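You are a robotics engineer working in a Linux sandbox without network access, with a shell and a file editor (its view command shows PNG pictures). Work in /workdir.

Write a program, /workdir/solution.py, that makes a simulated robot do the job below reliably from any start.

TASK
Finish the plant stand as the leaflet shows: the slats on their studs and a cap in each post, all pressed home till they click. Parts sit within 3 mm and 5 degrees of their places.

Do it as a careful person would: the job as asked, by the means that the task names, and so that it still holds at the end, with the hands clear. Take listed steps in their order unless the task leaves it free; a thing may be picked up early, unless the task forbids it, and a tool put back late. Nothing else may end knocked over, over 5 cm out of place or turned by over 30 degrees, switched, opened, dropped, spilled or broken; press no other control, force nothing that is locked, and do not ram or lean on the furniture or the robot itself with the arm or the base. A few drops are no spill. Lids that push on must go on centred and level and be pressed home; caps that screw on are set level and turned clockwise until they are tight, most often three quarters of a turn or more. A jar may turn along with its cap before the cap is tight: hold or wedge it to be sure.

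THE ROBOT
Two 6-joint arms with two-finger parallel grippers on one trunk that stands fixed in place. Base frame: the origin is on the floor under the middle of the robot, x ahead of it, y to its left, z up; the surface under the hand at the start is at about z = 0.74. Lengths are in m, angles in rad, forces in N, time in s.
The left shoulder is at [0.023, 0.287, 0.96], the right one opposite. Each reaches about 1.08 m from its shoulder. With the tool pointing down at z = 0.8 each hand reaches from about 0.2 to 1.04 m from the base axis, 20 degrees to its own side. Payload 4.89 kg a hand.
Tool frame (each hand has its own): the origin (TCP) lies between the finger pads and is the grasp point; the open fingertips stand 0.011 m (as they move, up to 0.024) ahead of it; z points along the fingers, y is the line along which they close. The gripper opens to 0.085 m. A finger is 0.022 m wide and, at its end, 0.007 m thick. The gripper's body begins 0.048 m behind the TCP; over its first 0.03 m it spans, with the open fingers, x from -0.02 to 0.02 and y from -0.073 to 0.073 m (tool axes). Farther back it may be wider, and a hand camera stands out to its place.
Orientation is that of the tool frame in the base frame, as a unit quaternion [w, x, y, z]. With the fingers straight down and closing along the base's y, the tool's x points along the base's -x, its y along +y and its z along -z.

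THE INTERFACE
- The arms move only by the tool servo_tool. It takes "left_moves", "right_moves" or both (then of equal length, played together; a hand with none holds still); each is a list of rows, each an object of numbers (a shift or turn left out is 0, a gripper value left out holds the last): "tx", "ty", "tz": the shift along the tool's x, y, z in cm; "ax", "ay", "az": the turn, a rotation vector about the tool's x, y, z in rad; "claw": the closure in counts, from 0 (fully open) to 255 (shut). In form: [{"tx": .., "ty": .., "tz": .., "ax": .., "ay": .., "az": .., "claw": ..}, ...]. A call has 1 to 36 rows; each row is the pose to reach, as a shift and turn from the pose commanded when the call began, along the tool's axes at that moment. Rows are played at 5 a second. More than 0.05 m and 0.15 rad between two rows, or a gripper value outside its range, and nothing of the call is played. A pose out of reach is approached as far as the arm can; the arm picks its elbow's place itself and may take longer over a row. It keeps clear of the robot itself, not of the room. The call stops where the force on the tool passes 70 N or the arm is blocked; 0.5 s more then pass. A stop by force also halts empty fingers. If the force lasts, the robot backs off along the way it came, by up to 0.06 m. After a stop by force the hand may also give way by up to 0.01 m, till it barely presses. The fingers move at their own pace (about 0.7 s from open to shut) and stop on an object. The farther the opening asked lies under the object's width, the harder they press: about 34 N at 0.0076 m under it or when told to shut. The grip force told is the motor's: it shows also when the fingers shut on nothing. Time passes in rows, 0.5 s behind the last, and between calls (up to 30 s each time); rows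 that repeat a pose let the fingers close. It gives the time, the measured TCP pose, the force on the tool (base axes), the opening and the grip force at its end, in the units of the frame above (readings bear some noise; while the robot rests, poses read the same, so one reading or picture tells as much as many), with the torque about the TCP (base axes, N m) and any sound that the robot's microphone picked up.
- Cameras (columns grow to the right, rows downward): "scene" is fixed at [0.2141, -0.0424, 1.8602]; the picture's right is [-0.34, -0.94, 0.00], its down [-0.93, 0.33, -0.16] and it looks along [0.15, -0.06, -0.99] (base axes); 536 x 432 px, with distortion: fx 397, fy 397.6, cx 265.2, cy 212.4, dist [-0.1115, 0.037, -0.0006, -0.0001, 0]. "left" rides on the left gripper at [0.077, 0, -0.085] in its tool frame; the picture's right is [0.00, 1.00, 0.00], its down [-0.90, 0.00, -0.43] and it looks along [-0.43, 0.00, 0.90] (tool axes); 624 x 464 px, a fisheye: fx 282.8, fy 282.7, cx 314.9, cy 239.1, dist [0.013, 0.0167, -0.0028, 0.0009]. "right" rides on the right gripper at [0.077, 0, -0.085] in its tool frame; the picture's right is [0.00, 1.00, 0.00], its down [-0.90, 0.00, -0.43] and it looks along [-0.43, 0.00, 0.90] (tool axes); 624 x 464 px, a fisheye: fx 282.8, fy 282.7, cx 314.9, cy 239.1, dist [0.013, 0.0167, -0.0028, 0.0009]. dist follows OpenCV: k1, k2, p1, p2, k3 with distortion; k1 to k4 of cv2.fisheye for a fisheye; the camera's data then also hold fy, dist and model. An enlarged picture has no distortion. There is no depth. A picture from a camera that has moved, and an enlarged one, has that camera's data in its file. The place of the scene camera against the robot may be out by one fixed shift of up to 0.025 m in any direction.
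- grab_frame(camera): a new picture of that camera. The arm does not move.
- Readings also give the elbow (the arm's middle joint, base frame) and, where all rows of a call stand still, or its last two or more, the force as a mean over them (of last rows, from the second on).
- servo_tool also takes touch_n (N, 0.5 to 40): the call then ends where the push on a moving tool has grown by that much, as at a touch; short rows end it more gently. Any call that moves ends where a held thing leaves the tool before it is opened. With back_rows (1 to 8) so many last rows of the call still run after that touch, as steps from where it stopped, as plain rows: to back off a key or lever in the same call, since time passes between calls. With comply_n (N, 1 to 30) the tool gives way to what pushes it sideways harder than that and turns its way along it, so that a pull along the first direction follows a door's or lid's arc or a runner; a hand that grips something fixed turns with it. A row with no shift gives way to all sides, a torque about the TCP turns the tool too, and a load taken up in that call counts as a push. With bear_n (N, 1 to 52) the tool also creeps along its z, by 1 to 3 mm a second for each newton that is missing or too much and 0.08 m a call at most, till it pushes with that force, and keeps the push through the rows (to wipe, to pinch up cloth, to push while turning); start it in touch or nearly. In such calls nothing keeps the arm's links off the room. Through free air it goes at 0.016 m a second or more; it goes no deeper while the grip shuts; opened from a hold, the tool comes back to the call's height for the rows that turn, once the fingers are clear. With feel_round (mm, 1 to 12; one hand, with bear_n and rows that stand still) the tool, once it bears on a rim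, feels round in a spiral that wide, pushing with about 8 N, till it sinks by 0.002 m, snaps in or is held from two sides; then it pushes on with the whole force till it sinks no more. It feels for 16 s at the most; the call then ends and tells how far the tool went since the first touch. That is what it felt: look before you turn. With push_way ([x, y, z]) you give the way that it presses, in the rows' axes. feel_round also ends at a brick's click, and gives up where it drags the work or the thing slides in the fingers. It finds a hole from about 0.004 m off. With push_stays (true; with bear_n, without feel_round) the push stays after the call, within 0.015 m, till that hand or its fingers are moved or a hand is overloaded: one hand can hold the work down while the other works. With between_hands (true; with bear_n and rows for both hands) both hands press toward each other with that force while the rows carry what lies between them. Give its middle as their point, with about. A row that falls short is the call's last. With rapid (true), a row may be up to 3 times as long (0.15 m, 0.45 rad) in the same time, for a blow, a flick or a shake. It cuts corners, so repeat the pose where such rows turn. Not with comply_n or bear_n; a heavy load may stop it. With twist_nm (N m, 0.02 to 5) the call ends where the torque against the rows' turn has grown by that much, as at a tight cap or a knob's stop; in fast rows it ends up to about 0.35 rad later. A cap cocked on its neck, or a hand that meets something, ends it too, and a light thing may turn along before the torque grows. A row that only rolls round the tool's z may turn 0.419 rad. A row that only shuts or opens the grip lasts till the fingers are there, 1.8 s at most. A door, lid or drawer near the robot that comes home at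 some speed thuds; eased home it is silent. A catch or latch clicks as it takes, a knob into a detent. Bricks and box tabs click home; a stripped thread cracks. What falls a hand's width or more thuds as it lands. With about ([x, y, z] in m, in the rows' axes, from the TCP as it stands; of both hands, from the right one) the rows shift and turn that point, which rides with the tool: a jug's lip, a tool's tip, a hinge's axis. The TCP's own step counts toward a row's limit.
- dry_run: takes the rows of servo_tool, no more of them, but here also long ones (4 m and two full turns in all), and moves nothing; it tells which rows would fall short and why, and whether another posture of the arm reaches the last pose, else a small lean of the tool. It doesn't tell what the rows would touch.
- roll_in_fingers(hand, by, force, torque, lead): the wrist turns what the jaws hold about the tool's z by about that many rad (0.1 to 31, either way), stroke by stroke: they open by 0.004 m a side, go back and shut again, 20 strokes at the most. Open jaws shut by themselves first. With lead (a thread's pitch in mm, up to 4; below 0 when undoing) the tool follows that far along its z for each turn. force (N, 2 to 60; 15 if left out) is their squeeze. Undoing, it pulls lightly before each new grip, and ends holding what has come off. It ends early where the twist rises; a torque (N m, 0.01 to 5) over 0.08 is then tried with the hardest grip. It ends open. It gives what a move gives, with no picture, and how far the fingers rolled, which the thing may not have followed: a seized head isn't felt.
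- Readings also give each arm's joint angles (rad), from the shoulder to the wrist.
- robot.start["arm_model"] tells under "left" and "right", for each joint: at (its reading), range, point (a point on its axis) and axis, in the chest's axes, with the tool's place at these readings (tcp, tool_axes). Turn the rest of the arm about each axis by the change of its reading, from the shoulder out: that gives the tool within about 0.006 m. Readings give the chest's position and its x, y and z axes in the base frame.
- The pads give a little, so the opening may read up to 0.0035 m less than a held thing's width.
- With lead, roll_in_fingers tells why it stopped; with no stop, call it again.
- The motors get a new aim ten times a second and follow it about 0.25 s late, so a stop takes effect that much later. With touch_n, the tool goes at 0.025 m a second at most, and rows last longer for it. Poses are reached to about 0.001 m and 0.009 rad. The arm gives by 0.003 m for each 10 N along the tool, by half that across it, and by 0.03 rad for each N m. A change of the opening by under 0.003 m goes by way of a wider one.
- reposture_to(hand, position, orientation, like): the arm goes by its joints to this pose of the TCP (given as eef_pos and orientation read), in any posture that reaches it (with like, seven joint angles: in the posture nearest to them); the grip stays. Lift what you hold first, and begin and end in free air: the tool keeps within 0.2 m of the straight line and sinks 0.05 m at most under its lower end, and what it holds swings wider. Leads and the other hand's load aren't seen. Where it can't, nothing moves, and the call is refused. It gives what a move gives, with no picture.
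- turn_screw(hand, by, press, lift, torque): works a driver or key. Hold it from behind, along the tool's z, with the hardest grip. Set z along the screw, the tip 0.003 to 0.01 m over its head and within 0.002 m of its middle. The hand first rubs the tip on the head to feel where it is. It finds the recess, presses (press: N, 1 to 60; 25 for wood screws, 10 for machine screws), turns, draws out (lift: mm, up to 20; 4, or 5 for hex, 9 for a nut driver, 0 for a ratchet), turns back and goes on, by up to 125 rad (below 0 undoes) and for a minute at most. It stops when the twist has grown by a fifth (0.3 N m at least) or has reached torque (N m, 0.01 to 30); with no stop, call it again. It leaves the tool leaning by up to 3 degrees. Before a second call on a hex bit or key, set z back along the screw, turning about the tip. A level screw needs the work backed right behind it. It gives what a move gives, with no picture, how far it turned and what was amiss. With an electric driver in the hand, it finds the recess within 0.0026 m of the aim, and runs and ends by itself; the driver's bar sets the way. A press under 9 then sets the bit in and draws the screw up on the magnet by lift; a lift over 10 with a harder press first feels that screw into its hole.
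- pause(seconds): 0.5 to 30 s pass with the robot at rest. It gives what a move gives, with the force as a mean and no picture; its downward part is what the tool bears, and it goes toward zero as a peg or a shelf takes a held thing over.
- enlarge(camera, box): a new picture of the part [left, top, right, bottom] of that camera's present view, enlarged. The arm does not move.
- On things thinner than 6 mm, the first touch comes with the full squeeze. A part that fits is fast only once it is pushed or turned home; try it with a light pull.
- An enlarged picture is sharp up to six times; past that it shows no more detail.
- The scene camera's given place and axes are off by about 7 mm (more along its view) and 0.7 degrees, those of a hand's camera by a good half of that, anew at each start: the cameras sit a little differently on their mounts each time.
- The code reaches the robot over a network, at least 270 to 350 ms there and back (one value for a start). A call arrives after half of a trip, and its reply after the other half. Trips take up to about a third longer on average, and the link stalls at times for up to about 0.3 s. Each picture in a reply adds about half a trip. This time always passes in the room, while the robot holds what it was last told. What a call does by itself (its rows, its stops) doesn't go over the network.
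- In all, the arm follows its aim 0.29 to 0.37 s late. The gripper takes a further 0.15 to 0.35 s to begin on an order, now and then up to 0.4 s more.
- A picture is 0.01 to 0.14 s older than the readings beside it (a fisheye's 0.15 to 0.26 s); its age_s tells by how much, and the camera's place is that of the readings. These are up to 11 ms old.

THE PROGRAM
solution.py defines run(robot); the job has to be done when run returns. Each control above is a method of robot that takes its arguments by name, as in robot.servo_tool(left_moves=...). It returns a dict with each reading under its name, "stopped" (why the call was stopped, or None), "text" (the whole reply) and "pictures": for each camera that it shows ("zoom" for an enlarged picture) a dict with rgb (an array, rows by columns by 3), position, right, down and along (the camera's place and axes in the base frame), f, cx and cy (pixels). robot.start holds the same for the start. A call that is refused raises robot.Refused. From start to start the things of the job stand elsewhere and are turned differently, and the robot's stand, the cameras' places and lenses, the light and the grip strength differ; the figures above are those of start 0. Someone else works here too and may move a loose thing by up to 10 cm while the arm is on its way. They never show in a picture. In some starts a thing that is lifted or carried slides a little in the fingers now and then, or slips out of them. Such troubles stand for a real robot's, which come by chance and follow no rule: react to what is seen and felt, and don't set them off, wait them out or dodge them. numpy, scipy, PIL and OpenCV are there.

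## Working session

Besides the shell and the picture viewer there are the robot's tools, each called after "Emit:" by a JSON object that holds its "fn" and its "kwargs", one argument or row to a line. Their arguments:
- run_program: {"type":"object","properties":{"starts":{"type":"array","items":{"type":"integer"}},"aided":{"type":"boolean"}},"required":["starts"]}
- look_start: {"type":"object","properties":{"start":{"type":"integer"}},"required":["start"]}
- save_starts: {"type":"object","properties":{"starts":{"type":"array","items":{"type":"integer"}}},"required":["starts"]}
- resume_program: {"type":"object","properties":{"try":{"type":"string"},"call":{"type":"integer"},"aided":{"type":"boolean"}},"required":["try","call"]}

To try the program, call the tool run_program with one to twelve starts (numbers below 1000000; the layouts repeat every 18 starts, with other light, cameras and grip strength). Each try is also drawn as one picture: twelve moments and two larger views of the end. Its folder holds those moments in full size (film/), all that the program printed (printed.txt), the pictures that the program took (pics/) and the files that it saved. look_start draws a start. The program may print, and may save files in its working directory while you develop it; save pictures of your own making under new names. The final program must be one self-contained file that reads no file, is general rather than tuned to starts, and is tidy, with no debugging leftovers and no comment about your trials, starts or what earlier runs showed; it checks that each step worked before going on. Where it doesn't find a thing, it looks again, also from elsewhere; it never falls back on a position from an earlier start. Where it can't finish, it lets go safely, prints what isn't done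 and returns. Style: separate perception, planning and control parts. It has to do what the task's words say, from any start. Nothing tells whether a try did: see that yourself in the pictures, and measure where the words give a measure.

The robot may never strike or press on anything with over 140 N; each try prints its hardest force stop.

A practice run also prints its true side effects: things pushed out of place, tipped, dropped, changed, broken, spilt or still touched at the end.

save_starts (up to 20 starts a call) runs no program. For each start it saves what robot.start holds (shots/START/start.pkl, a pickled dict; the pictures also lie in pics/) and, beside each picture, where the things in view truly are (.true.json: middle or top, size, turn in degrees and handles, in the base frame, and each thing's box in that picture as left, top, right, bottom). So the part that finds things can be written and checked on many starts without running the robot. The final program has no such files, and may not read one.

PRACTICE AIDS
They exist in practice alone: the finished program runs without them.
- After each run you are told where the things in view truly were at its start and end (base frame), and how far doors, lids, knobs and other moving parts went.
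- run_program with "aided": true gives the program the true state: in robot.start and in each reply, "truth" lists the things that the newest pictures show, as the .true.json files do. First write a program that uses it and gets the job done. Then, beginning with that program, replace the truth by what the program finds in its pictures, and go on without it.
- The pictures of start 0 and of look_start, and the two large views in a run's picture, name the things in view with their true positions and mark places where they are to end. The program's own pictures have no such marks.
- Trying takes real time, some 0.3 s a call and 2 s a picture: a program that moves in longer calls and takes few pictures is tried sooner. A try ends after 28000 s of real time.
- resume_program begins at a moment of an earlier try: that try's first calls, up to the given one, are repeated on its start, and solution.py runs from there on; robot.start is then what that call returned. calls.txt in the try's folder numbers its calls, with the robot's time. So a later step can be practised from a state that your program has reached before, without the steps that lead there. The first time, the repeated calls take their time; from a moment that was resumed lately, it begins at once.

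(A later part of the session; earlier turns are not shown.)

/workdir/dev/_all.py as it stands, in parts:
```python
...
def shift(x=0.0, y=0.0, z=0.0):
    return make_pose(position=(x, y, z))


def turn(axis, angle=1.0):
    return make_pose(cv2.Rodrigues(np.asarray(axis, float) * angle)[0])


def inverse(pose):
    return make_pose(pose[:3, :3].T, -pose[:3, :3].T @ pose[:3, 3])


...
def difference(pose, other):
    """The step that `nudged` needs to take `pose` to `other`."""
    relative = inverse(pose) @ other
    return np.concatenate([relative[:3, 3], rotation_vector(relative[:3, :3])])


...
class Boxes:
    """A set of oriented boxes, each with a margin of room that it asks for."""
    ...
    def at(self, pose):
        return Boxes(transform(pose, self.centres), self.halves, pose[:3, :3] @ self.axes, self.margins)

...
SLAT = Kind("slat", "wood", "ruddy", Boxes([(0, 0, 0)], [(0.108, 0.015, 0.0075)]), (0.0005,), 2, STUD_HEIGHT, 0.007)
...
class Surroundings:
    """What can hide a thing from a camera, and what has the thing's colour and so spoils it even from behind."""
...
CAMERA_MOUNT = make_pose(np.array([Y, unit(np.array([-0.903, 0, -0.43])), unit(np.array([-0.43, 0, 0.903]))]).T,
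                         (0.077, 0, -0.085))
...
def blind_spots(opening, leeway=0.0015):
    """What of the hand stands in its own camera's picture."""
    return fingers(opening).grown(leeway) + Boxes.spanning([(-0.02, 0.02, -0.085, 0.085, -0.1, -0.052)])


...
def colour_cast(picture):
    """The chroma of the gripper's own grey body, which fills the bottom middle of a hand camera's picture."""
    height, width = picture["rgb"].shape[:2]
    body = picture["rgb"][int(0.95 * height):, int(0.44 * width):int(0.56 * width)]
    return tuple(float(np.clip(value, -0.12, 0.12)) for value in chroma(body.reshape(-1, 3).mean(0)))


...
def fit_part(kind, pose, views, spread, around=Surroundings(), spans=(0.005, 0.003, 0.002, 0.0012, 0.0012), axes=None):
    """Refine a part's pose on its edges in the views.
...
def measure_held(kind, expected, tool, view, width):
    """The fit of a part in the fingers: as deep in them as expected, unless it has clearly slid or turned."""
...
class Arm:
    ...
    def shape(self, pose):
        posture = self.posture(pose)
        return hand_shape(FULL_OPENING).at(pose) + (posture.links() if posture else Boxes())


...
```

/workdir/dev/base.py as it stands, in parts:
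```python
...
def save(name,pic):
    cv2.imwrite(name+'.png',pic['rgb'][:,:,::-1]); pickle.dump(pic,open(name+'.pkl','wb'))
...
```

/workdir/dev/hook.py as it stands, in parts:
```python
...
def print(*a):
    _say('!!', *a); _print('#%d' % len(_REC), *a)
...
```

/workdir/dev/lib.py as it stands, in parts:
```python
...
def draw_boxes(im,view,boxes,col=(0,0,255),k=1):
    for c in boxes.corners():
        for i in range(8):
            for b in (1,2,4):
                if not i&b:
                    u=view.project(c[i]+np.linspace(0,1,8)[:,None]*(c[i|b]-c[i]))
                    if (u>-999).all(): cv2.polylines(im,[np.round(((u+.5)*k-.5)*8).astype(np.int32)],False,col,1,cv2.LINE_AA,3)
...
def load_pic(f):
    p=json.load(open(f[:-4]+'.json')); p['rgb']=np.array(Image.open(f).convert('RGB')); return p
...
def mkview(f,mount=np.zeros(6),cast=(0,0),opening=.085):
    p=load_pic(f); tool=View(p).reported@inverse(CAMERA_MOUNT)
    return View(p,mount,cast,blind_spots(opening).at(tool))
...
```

```bash
cd /workdir; cat src/p2.py | sed -n 400,700p; cat dev/lib.py
```

```text
def fit_part(kind, pose, views, spread, around=Surroundings(), spans=(0.005, 0.003, 0.002, 0.0012, 0.0012), axes=None):
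    """Refine a part's pose on its edges in the views.

    `spread` is how far the pose may be off: three shifts and three turns along `axes` (the part's own by default).
    """
    start = pose
    axes = pose[:3, :3] if axes is None else axes
    for span in spans:
        matches = [match[1:] for view in views for match in visible_edges(kind, pose, view, around, span)]
        if not matches:
            return Fit(pose)
        points, normals, offsets, found = (np.concatenate(field) for field in zip(*matches))
        rows = np.hstack([normals @ axes, np.cross(points - pose[:3, 3], normals) @ axes])[found]
        drift = np.concatenate([(pose - start)[:3, 3] @ axes, rotation_vector(pose[:3, :3] @ start[:3, :3].T) @ axes])
        prior, step = (0.0005 / np.asarray(spread)) ** 2, np.zeros(6)
        for tolerance in (span, span / 2, span / 4, span / 4):
            weights = 1 / (1 + ((offsets[found] - rows @ step) / tolerance) ** 2) ** 2
            step = np.linalg.solve((rows.T * weights) @ rows + np.diag(prior),
                                   (rows.T * weights) @ offsets[found] - prior * drift)
        pose = make_pose(turn(axes @ step[3:])[:3, :3] @ pose[:3, :3], pose[:3, 3] + axes @ step[:3])
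    return judge_part(kind, pose, views, around)


def judge_part(kind, pose, views, around=Surroundings(), tolerance=0.0006):
    strays, on_ring = [], []
    for view in views:
        pixel = np.linalg.norm(view.origin - pose[:3, 3]) / view.focal[0]
        for is_ring, _, _, offsets, found in visible_edges(kind, pose, view, around, 2 * tolerance + pixel):
            strays.extend(np.where(found, np.abs(offsets) / (tolerance + pixel / 2), 1))
            on_ring += [is_ring] * len(found)
    strays, on_ring = np.array(strays), np.array(on_ring, bool)
    hits = strays < 1
    return Fit(pose, hits.sum() / max(len(hits), 2 * FEWEST_EDGES), hits[on_ring].sum() / max(on_ring.sum(), 8),
               len(hits), strays[hits].sum() / max(hits.sum(), 1))


def contrast_template(shape, rim):
    """Scores 1 where a colour fills the shape and stays off a rim that many cells wide."""
    around = cv2.dilate(shape, cv2.getStructuringElement(cv2.MORPH_ELLIPSE, (2 * rim + 1,) * 2)) - shape
    return shape / shape.sum(), around / around.sum()


def spot_slats(sheet, wood, seen, threshold=0.45):
    """Slats in a mosaic, best first, as (score, level pose)."""
    yaws = np.radians(np.arange(0, 180, 3))
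    evidence = np.where(seen > 0, wood, 0.35).astype(np.float32)
    shapes = [footprint(SLAT.shape.at(turn(Z, yaw)), 0.125, sheet.cell) for yaw in yaws]
    scores, found = np.empty((len(yaws), *evidence.shape), np.float32), []
    for score, (inside, around) in zip(scores, (contrast_template(shape, 4) for shape in shapes)):
        score[:] = correlate(evidence, inside - 0.35 * around)
    while len(found) < 9:
        index, row, column = np.unravel_index(scores.argmax(), scores.shape)
        if scores[index, row, column] < threshold:
            break
        pose = make_pose(sheet.pose[:3, :3], sheet.point(column, row)) @ turn(Z, yaws[index])
        found.append((float(scores[index, row, column]), pose))
        taken = sheet.shadow(pose[:3, 3] + 100 * Z, SLAT.shape.at(pose))
        for score, shape in zip(scores, shapes):
            score[correlate(taken, shape / shape.sum()) > 0.2] = 0
    return found


def spot_caps(sheet, black, seen, threshold=0.4):
    """Black lumps of a cap's size in a mosaic, best first, as (score, pose without a turn)."""
    reach = np.hypot(*np.mgrid[-15:16, -15:16]) * sheet.cell
    inside, beside = (mask.astype(np.float32) / mask.sum() for mask in (reach < 0.011, abs(reach - 0.025) < 0.004))
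    scores = correlate(np.where(seen > 0, black, 0.2).astype(np.float32), inside - 0.9 * beside)
    found = []
    while len(found) < 12:
        score, column, row = peak(scores)
        if score < threshold:
            break
        found.append((score, shift(*sheet.point(column, row))))
        cv2.circle(scores, (column, row), round(0.022 / sheet.cell), 0, -1)
    return found


@functools.cache
def cap_rotations(askew):
    """The rotations in which a cap rests on a level support (upright, upside down, on its side), or all of them."""
    if not askew:
        return [turn(Z, math.radians(yaw)) @ turn(Y, roll)
                for roll, whole in ((0, 90), (math.pi, 90), (CAP_LYING, 360)) for yaw in range(0, whole, 10)]
    return [turn(Z, 2.4 * index) @ turn(Y, math.acos(height)) @ turn(Z, spin)
            for index, height in enumerate(np.linspace(-0.99, 0.99, 70)) for spin in np.radians((0, 22, 45, 68))]


def search_cap(views, near, supports, around, rotations, stray=0.015):
    """Poses of a cap within `stray` of a point, best first, by its silhouette in the views."""
    cell, guesses = 0.001, []
    for support in supports:
        middle = shift(near[0], near[1], support + 0.013)
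        sheet, stencil = Sheet(middle, stray + 0.036, stray + 0.036, cell), Sheet(middle, 0.036, 0.036, cell)
        layers = [sheet.lay(view, ["black"], around) for view in views]
        for rotation in rotations:
            pose = resting(CAP, rotation, *(near + 0.0065 * rotation[:3, 2])[:2], support)
            scores = 0
            for view, (black, seen) in zip(views, layers):
                inside, beside = contrast_template(stencil.shadow(view.origin, CAP.shape.grown(-0.0004).at(pose)), 3)
                scores = scores + cv2.matchTemplate((black + 0.4 * (1 - seen)).astype(np.float32),
                                                    inside - 0.5 * beside, cv2.TM_CCORR) / len(views)
            away = np.hypot(*(np.indices(scores.shape) - len(scores) // 2)) * cell
            score, column, row = peak(scores - 2 * np.maximum(away - 0.008, 0).astype(np.float32))
            guesses.append((score, shift(*(np.array([column, row]) - len(scores) // 2) * cell) @ pose))
    return sorted(guesses, key=lambda guess: -guess[0])


def fit_cap(pose, views, around, askew):
    spread = [0.004, 0.004, 0.004, 0.3, 0.3, 0.3] if askew else [0.004, 0.004, 0.0002, 0.002, 0.002, 0.2]
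    return fit_part(CAP, pose, views, spread, around, (0.003, 0.002, 0.002, 0.0012, 0.0012), axes=np.eye(3))


def measure_cap(views, near, supports, around, askew=False):
    """The best fit of a cap near a point, with its lowest point at one of the supports' heights."""
    guesses = search_cap(views, near, supports, around, cap_rotations(askew))
    tried = []
    for score, pose in guesses:
        if score < max(0.3, guesses[0][0] - 0.15) or len(tried) == (16 if askew else 8):
            break
        if all(turn_between(pose, alike) > 0.45 for other in tried for alike in CAP.alike(other)):
            tried.append(pose)
    return best_fit([fit_cap(pose, views, around, askew) for pose in tried])


def measure_slat(views, near, around):
    """The best fit of a slat that lies about like `near`, on whichever face."""
    def fitted(pose):
        return fit_part(SLAT, pose, views, [0.01, 0.01, 0.01, 0.2, 0.05, 0.05], around,
                        (0.008, 0.005, 0.003, 0.002, 0.0012, 0.0012))

    fits = []
    for roll in np.radians((0, 25, -25, 90, 55, -55)):
        fit = fitted(near @ turn(X, roll))
        if fit.ring_agreement < 0.3:
            fit = best_fit([fit, fitted(fit.pose @ turn(X, math.pi))])
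        fits.append(fit)
        if fit.agreement > 0.85 and fit.ring_agreement > 0.7:
            break
    return best_fit(fits)


def closest_views(views, point, screens=Boxes()):
    """The four views that show a point best."""
    def grain(view):
        hidden = (view.blind + screens).crossed_by(view.origin, point[None])[0]
        return (1 + 3 * hidden) * np.linalg.norm(view.origin - point) / view.focal[0]

    return sorted((view for view in views if view.contains(view.project(point), border=8)), key=grain)[:4]


def laid_flat(pose, supports):
    """The pose nearest to this one in which a slat lies on a face on one of the supports."""
    up = max((way * pose[:3, index] for index in (1, 2) for way in (1, -1)), key=lambda axis: axis[2])
    rotation = turn(unit(np.cross(up, Z)), angle_between(up, Z)) @ make_pose(pose[:3, :3])
    return min((resting(SLAT, rotation, *pose[:2, 3], support) for support in supports),
               key=lambda flat: distance(flat, pose))


def measure_part(scene, part, views):
    """The fit of a loose part that is about where it is thought to be: lying level, unless it clearly does not."""
    around, point = scene.surroundings(part.kind, without=part), part.boxes().centres.mean(0)
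    views = closest_views(views, point, around.screens)
    if not views:
        return Fit(part.pose)
    if part.kind is SLAT:
        askew = measure_slat(views, part.pose, around)
        level = best_fit(fit_part(SLAT, laid_flat(pose, scene.supports()), views, [0.004, 0.004, 3e-4, 1e-3, 1e-3, 0.1],
                                  around, (0.002, 0.0012, 0.0012), axes=np.eye(3)) for pose in (part.pose, askew.pose))
        return level if level.agreement > 0.8 * askew.agreement else askew
    level, askew = measure_cap(views, point, scene.supports(), around), fit_cap(part.pose, views, around, askew=True)
    return level if level.agreement > 0.65 * askew.agreement else askew


def admit(scene, part):
    """Add a newly seen part to the scene, unless something else takes up its place."""
    fixed = scene.leaflet.asking(0) + WALL.at(scene.board) + TRUNK
    if part.boxes().gap_to(scene.loose() + scene.assembly() + fixed) > -0.006:
        scene.add(part)


def update_parts(scene, views, centre, half_x, half_y):
    """In a region of the bench: measure the known parts anew, forget those that are gone and add new ones."""
    sheet = Sheet(make_pose(scene.board[:3, :3], (*centre[:2], scene.board[2, 3] + 0.006)), half_x, half_y, 0.002)
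    for part in sorted(scene.parts, key=lambda part: distance(part.pose, sheet.pose)):
        if (np.abs(transform(inverse(sheet.pose), part.pose[:3, 3])[:2]) < (half_x, half_y)).all():
            fit = measure_part(scene, part, views)
            if fit.agreement > PLAUSIBLE:
                scene.parts.remove(part)
                part.pose, part.agreement = fit.pose, fit.agreement
                scene.add(part)
            elif judge_part(part.kind, part.pose, views, scene.surroundings(part.kind, part)).edges >= FEWEST_EDGES:
                scene.parts.remove(part)
    for kind, spot in (SLAT, spot_slats), (CAP, spot_caps):
        around = scene.surroundings(kind)
        around.screens = around.screens.grown(0.004)
        for score, pose in spot(sheet, *sheet.mosaic(views, [kind.colour], around)):
            part = Part(kind, resting(kind, make_pose(pose[:3, :3]), *pose[:2, 3], scene.board[2, 3]))
            if part.boxes().gap_to(scene.loose()) > -0.016:
                fit = measure_part(scene, part, views)
                if fit.agreement > PLAUSIBLE:
                    admit(scene, Part(kind, fit.pose, fit.agreement))
                elif score > 0.7:
                    admit(scene, part)


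def has_dropped_in(scene, seat, views):
    """Whether the views show a part in a seat that is thought to be empty."""
    pose = shift(z=0.002) @ scene.stand @ seat.place
    fit = fit_part(seat.kind, pose, closest_views(views, pose[:3, 3]), [0.0005, 0.0005, 0.002, 0.02, 0.02, 0.005],
                   scene.surroundings(seat.kind), (0.003, 0.002, 0.0012, 0.0012))
    return fit.agreement > PLAUSIBLE and distance(fit.pose, pose) < 0.005


def carve(scene, kind, views, centre, half=0.22, cell=0.004):
    """For a block of space over the bench: how well the views agree on the kind's colour in each cell.

    Also gives the matrix that takes a cell's indices to its place.
    """
    around = scene.surroundings(kind)
    around.screens = around.screens.grown(0.002)
    floor = make_pose(scene.board[:3, :3], (*centre[:2], min(scene.supports())))
    sheets = [Sheet(floor @ shift(z=cell * level), half, half, cell) for level in range(round(0.2 / cell))]
    layers = (sheet.mosaic(views, [kind.colour], around) for sheet in sheets)
    evidence = np.array([(colour - 0.5) * count / (count + 2) for colour, count in layers]).T
    places = make_pose(floor[:3, :3] * cell, sheets[0].point(0, 0))
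    return ndimage.gaussian_filter(evidence, 0.007 / cell, mode="constant", cval=-0.2), places


def trace_slat(evidence, places):
    """The pose, but for its roll, of the line of a slat's length that runs through the best cells."""
    reach = round(SLAT.shape.halves[0, 0] / np.linalg.norm(places[:3, 0]))
    strong = np.argwhere(evidence >= min(0.4 * evidence.max(), evidence.max()))
    first, second = strong[np.random.default_rng(0).integers(len(strong), size=(2, 6000))]
    ways = unit(second - first + 0.001 * X)
    lines = first[:, None] + ways[:, None] * np.arange(-2 * reach, 2 * reach + 1)[:, None]
    values = ndimage.map_coordinates(evidence, lines.transpose(2, 0, 1), order=1, cval=-0.2)
    scores = ndimage.uniform_filter1d(values, 2 * reach + 1, axis=1, mode="constant", cval=-0.2)
    line, step = np.unravel_index(scores.argmax(), scores.shape)
    along = unit(places[:3, :3] @ ways[line])
    side = unit(np.cross(Z + 0.001 * Y, along))
    return make_pose(np.array([along, side, np.cross(along, side)]).T, transform(places, lines[line, step]))


def find_fallen(scene, kind, views, centre):
    """Look near a point for a part that may lean on something or lie on the stand, and add it to the scene."""
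    evidence, places = carve(scene, kind, views, centre)
    cells, around = transform(places, np.moveaxis(np.indices(evidence.shape), 0, -1)), scene.surroundings(kind)
    for _ in range(3):
        if evidence.max() < 0.02:
            return
        if kind is SLAT:
            guess = trace_slat(evidence, places)
            fit = best_fit([measure_slat(closest_views(views, guess[:3, 3]), guess @ shift(x=slide), around)
                            for slide in (0, 0.014, -0.014)])
        else:
            guess = shift(*cells.reshape(-1, 3)[evidence.argmax()])
            fit = measure_cap(closest_views(views, guess[:3, 3]), guess[:3, 3],
                              guess[2, 3] - np.array([0.009, 0.014, 0.019]), around, askew=True)
        if fit.agreement > PLAUSIBLE:
            return admit(scene, Part(kind, fit.pose, fit.agreement))
        evidence[(np.abs(transform(inverse(guess), cells)) < kind.shape.halves[0] + 0.01).all(-1)] = -0.2


def measure_held(kind, expected, tool, view, width):
    """The fit of a part in the fingers: as deep in them as expected, unless it has clearly slid or turned."""
    view, around = copy.copy(view), Surroundings(alike=blind_spots(width, 0.0004).at(tool))
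    view.blind = Boxes()

    def fitted(along, deeper, pitch, freedom):
        start = tool @ shift(along / 1000, 0, deeper / 1000) @ turn(Y, pitch) @ inverse(tool) @ expected
        spread = [0.004, 0.0007, 0.0007 * freedom, 0.005, 0.008 * (freedom if kind is SLAT else 1), 0.01]
        return fit_part(kind, start, [view], spread, around, (0.003, 0.002, 0.0012, 0.0008, 0.0008), tool[:3, :3])

    slides = [(0, 0), (5, 0), (-5, 0), (0, 7), (0, -7), (10, 0), (-10, 0), (-6, 7), (6, -7)]
    kept, moved = fitted(0, 0, 0, 1), best_fit(fitted(*slide, 0, 8) for slide in slides)
    if kind is SLAT and moved.merit < 0.75:
        starts = itertools.product((0, 8, -8, 16, -16, 24, -24), (0,), (0, 0.1, -0.1, 0.25, -0.25))
        moved = best_fit([moved] + [fitted(*start, 8) for start in starts])
    change = difference(tool, moved.pose @ inverse(expected) @ tool)
    lead_needed = 0.02 if abs(change[2]) > 0.0025 or abs(change[4]) > 0.03 else 0.1
    return moved if moved.merit > kept.merit + lead_needed else kept
import sys,glob,pickle,json,time,os
src=''.join(open(f).read() for f in sorted(glob.glob('/workdir/src/p?.py')))
open('/workdir/dev/_all.py','w').write(src)
sys.path.insert(0,'/workdir/dev')
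from _all import *
np.set_printoptions(precision=4,suppress=True,linewidth=170)
def truth(s):
    th={}
    for k in (s%18,s%18+18):
      for c in ['scene','left','right']:
        for t in json.load(open(f'/workdir/shots/{k}/pics/000_{c}.true.json'))['things']: th[(t['name'],tuple(t['centre']))]=t
    return list(th.values())
def true_stand(s):
    fr=[t for t in truth(s) if t['name']=='stand frame'][0]
    return shift(*fr['centre'][:2],.75)@turn(Z,np.radians(fr['yaw']+90))
def q2R(q): return Rotation.from_quat([*q[1:],q[0]]).as_matrix()
def draw_boxes(im,view,boxes,col=(0,0,255),k=1):
    for c in boxes.corners():
        for i in range(8):
            for b in (1,2,4):
                if not i&b:
                    u=view.project(c[i]+np.linspace(0,1,8)[:,None]*(c[i|b]-c[i]))
                    if (u>-999).all(): cv2.polylines(im,[np.round(((u+.5)*k-.5)*8).astype(np.int32)],False,col,1,cv2.LINE_AA,3)
def true_part(t):
    if 'slat' in t['name']:
        return Part(SLAT,shift(*t['centre'])@turn(Z,np.radians(t['yaw']+90)))
    return Part(CAP,shift(*t['centre'])@turn(Z,np.radians(t['yaw']))@turn(Y,np.radians(t['tilt']))@shift(z=.0065))
from PIL import Image
def load_pic(f):
    p=json.load(open(f[:-4]+'.json')); p['rgb']=np.array(Image.open(f).convert('RGB')); return p
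def run_pics(run):
    return sorted(glob.glob(f'/workdir/runs/{run}/pics/*.png'),key=lambda f:int(os.path.basename(f).split('_')[0]))
def mkview(f,mount=np.zeros(6),cast=(0,0),opening=.085):
    p=load_pic(f); tool=View(p).reported@inverse(CAMERA_MOUNT)
    return View(p,mount,cast,blind_spots(opening).at(tool))
def show_maps(v,names):
    return np.hstack([v.rgb]+[np.dstack([(v.map(n)*255).astype(np.uint8)]*3) for n in names])
def load_rec(run):
    """start, list of (name,args,reply) with pictures filled in"""
    start,R,L=pickle.load(open(f'/workdir/runs/{run}/rec.pkl','rb')); F=run_pics(run)
    for c,p in start['pictures'].items(): p['file']=[f for f in F[:3] if c in os.path.basename(f)][0]
    it=iter(F[3:])
    for n,a,r in R:
        if isinstance(r,dict) and r.get('pictures'):
            for p in r['pictures'].values(): p['file']=next(it)
    return start,R
def fill(p): return {**p,'rgb':np.array(Image.open(p['file']).convert('RGB'))}
class Data:
    def __init__(self,s,no='011'):
        self.s=s; run=f'{no}_start{s}'; self.start,self.R=load_rec(run)
        self.key,self.marks,self.stand,self.board,self.cal=pickle.load(open(f'/workdir/runs/{run}/cal.pkl','rb'))
        self.parts=[true_part(t) for t in truth(s) if 'slat' in t['name'] or 'cap' in t['name']]
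    def views(self,a,b):
        V=[]
        for n,args,r in self.R[a:b]:
            if n in('grab_frame','enlarge') and args['camera']!='scene':
                p=fill(list(r['pictures'].values())[0]); m,c=self.cal[args['camera']]
                v=View(p,m,c,blind_spots(.085).at(View(p).reported@inverse(CAMERA_MOUNT))); v.side=args['camera']; v.truth=r.get('truth'); V.append(v)
        return V
    def scene(self,survey=None):
        sc=Scene(self.stand); sc.board=self.board
        sc.bench_limits=np.array([[-.207,1],[-.473,1]]); return sc
    def looks(self):
        for (_,a,_),(k,b,i) in zip(self.marks,self.marks[1:]): yield self.parts[i],self.views(a,b)
STARTS=[2,5,9,11,17,21,24,26,33]
def crop(v,pt,half,k,f=None):
    u=v.project(pt); h=int(half/np.linalg.norm(v.origin-pt)*v.focal[0]); x0,y0=int(u[0])-h,int(u[1])-h
    s=k/(2*h); M=np.array([[s,0,-x0*s],[0,s,-y0*s]])
    im=cv2.warpAffine(v.rgb if f is None else f,M,(k,k),flags=cv2.INTER_CUBIC)
    return im,(lambda P:v.project(P)@M[:,:2].T+M[:,2])

def perr(kind,pose,parts):
    """error against the nearest true part: centre (mm), yaw or axis (deg)"""
    off=(0,0,-.0065 if kind is CAP else 0); P=[p for p in parts if p.kind is kind]
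    t=min(P,key=lambda p:np.linalg.norm(transform(p.pose,off)-transform(pose,off)))
    d=(transform(pose,off)-transform(t.pose,off))*1000
    tilt=np.degrees(angle_between(pose[:3,2],Z)-angle_between(t.pose[:3,2],Z))
    yaw=min(np.degrees(turn_between(pose,a)) for a in kind.alike(t.pose)) if t.pose[2,2]>.99 else 0
    return t,d,tilt,yaw
```

```bash
cd /workdir; cat > dev/h5.py <<'EOF'
from lib import *
run='015_start54'
P=f'/workdir/runs/{run}/pics/'
cast=colour_cast(load_pic(P+'000_right.png'))
ims=[]
for f in ['178_right.png','180_right.png','250_right.png','279_right.png','217_right.png','224_right.png']:
    v=mkview(P+f,cast=cast,opening=.028); tool=v.reported@inverse(CAMERA_MOUNT)
    exp=tool@turn(Y,np.pi)
    around=Surroundings(alike=blind_spots(.028,.0004).at(tool)); v.blind=Boxes()
    fit=measure_held(SLAT,exp,tool,v,.028)
    print(f,'held',difference(exp,fit.pose)*1000,fit.agreement,fit.ring_agreement,fit.merit)
    res=[]
    for al in range(-90,91,6):
      for pitch in (0,.1,-.1,.25,-.25):
        start=tool@shift(al/1000,0,0)@turn(Y,pitch)@inverse(tool)@exp
        ft=fit_part(SLAT,start,[v],[.004,.0007,.0056,.005,.064,.01],around,(0.003, 0.002, 0.0012, 0.0008, 0.0008),tool[:3,:3])
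        res.append((ft.merit,ft.agreement,ft.ring_agreement,ft.edges,difference(exp,ft.pose)*1000,ft.pose))
    res.sort(key=lambda r:-r[0])
    for r in res[:6]: print('   ',np.round(r[:4],2),r[4].round(1))
    im=cv2.resize(v.rgb,None,fx=1.5,fy=1.5,interpolation=cv2.INTER_CUBIC)
    draw_boxes(im,v,SLAT.shape.at(fit.pose),(255,0,0),1.5); draw_boxes(im,v,SLAT.shape.at(res[0][5]),(0,0,255),1.5)
    ims.append(im[:,170:-170])
Image.fromarray(np.vstack([np.hstack(ims[:3]),np.hstack(ims[3:])])).save('/tmp/a.png')
EOF
python3 dev/h5.py
```

```text
178_right.png held [-24.4785   1.2258 -16.2039  -0.4761 -51.6116  -3.7042] 0.4507042253521127 0.06451612903225806 0.3892219635072967
    [ 0.88  0.77  1.   79.  ] [-73.6   1.5 -18.6  -0.6  16.4   2.9]
    [ 0.88  0.78  1.   78.  ] [-74.3   1.4 -17.9  -0.6  15.    3.9]
    [ 0.83  0.76  1.   79.  ] [-72.    1.3 -17.8  -0.7  42.4   4.6]
    [ 0.78  0.71  1.   76.  ] [-76.2   1.2 -16.6  -0.7  10.6   5.3]
    [ 0.77  0.68  1.   78.  ] [-70.3   1.3 -18.2  -0.7  55.3   4.2]
    [ 0.44  0.45  0.42 86.  ] [-51.3   1.3 -19.4   0.3  55.   -5.6]
180_right.png held [ -23.3308    0.2257   -8.8408   -0.3158 -123.5878  -13.6663] 0.2833333333333333 0.0 0.23705746388964016
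    [ 0.87  0.8   1.   80.  ] [-71.1   1.3 -17.7  -0.8  52.3   4.3]
    [ 0.84  0.75  1.   79.  ] [-74.3   1.3 -16.7  -0.5  30.4   5.2]
    [ 0.82  0.71  1.   79.  ] [-72.9   1.1 -16.1  -0.8  50.3   6.8]
    [ 0.74  0.62  1.   76.  ] [-77.    0.6 -13.2  -0.3  41.3  10.5]
    [ 0.55  0.58  0.42 79.  ] [-61.2   1.7 -17.3  -0.9 -29.9   6.1]
    [ 0.52  0.54  0.33 79.  ] [-57.7   1.6 -18.1  -0.9  -9.9   5.7]
250_right.png held [  1.9262   1.168  -20.8045  -0.2713  -4.9541  -1.4303] 0.7142857142857143 0.5625 0.7752734945157193
    [ 0.83  0.77  0.92 70.  ] [   0.9    0.2    0.2   -0.8 -209.5   -7.6]
    [ 0.82  0.77  0.89 73.  ] [   1.4    0.2   -0.9   -0.9 -191.8   -7.8]
    [ 0.8   0.75  0.83 75.  ] [   1.7    0.2   -0.9   -0.9 -184.2   -7.5]
    [  0.73   0.68   0.5  103.  ] [  2.3   0.3 -14.3   0.5 -62.4  -9.3]
    [  0.73   0.68   0.5  103.  ] [  2.3   0.3 -14.2   0.5 -62.3  -9.3]
    [  0.72   0.68   0.5  103.  ] [  2.4   0.3 -14.2   0.5 -61.4  -9.7]
279_right.png held [  2.0725   1.6221 -21.0101  -0.7462  -3.3563   5.8105] 0.8392857142857143 0.7708333333333334 0.9186644263012662
    [ 0.8   0.76  0.88 70.  ] [   0.8    0.2    0.6   -1.  -215.6   -7.8]
    [ 0.79  0.75  0.73 79.  ] [   2.     0.1   -2.    -1.1 -174.    -8.7]
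    [ 0.78  0.75  0.73 79.  ] [   1.8    0.1   -1.7   -1.1 -180.1   -8.8]
    [  0.72   0.68   0.54 106.  ] [  2.3   0.4 -16.2  -0.1 -48.8  -8.3]
    [  0.72   0.67   0.54 107.  ] [  2.4   0.4 -16.3   0.3 -46.8  -8. ]
    [  0.72   0.68   0.54 106.  ] [  2.4   0.4 -15.9   0.3 -50.9  -7.7]
217_right.png held [ 10.2841   0.522   12.3922  -1.1063 -54.4725  -9.1196] 0.8181818181818182 1.0 0.924572712682604
    [ 0.92  0.82  1.   66.  ] [ 10.3   0.5  12.3  -1.1 -54.5  -9. ]
    [ 0.71  0.64  0.62 98.  ] [  9.    0.6  -3.6   0.2 101.5  -9.7]
    [  0.69   0.62   0.6  102.  ] [  8.5   0.7  -6.5   0.5 132.4  -8.3]
    [  0.68   0.62   0.6  100.  ] [  8.9   0.6  -4.   -0.9 102.5  -8.7]
    [  0.68   0.62   0.6  100.  ] [  8.9   0.6  -3.9   0.1 104.   -8.9]
    [  0.68   0.61   0.6  103.  ] [  8.4   0.7  -6.7  -0.5 130.9  -8.2]
224_right.png held [   7.1042    0.4387    8.2862   -1.0178 -106.4254   -8.4695] 0.8208955223880597 1.0 0.8771903154864047
    [ 0.87  0.82  1.   67.  ] [   7.1    0.4    8.3   -1.  -107.7   -8.5]
    [ 0.86  0.82  1.   68.  ] [   6.9    0.5    8.3   -1.  -112.7   -8.8]
    [ 0.65  0.62  0.5  96.  ] [  6.9   0.4  -4.2  -0.2  10.3 -10.5]
    [  0.64   0.6    0.5  100.  ] [  6.4   0.4  -8.4   0.2  54.  -10. ]
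    [ 0.64  0.61  0.5  98.  ] [  6.8   0.4  -4.9  -0.2  15.8 -10.6]
    [  0.64   0.6    0.5  100.  ] [  6.6   0.4  -7.6   0.2  45.3 -10.1]
```

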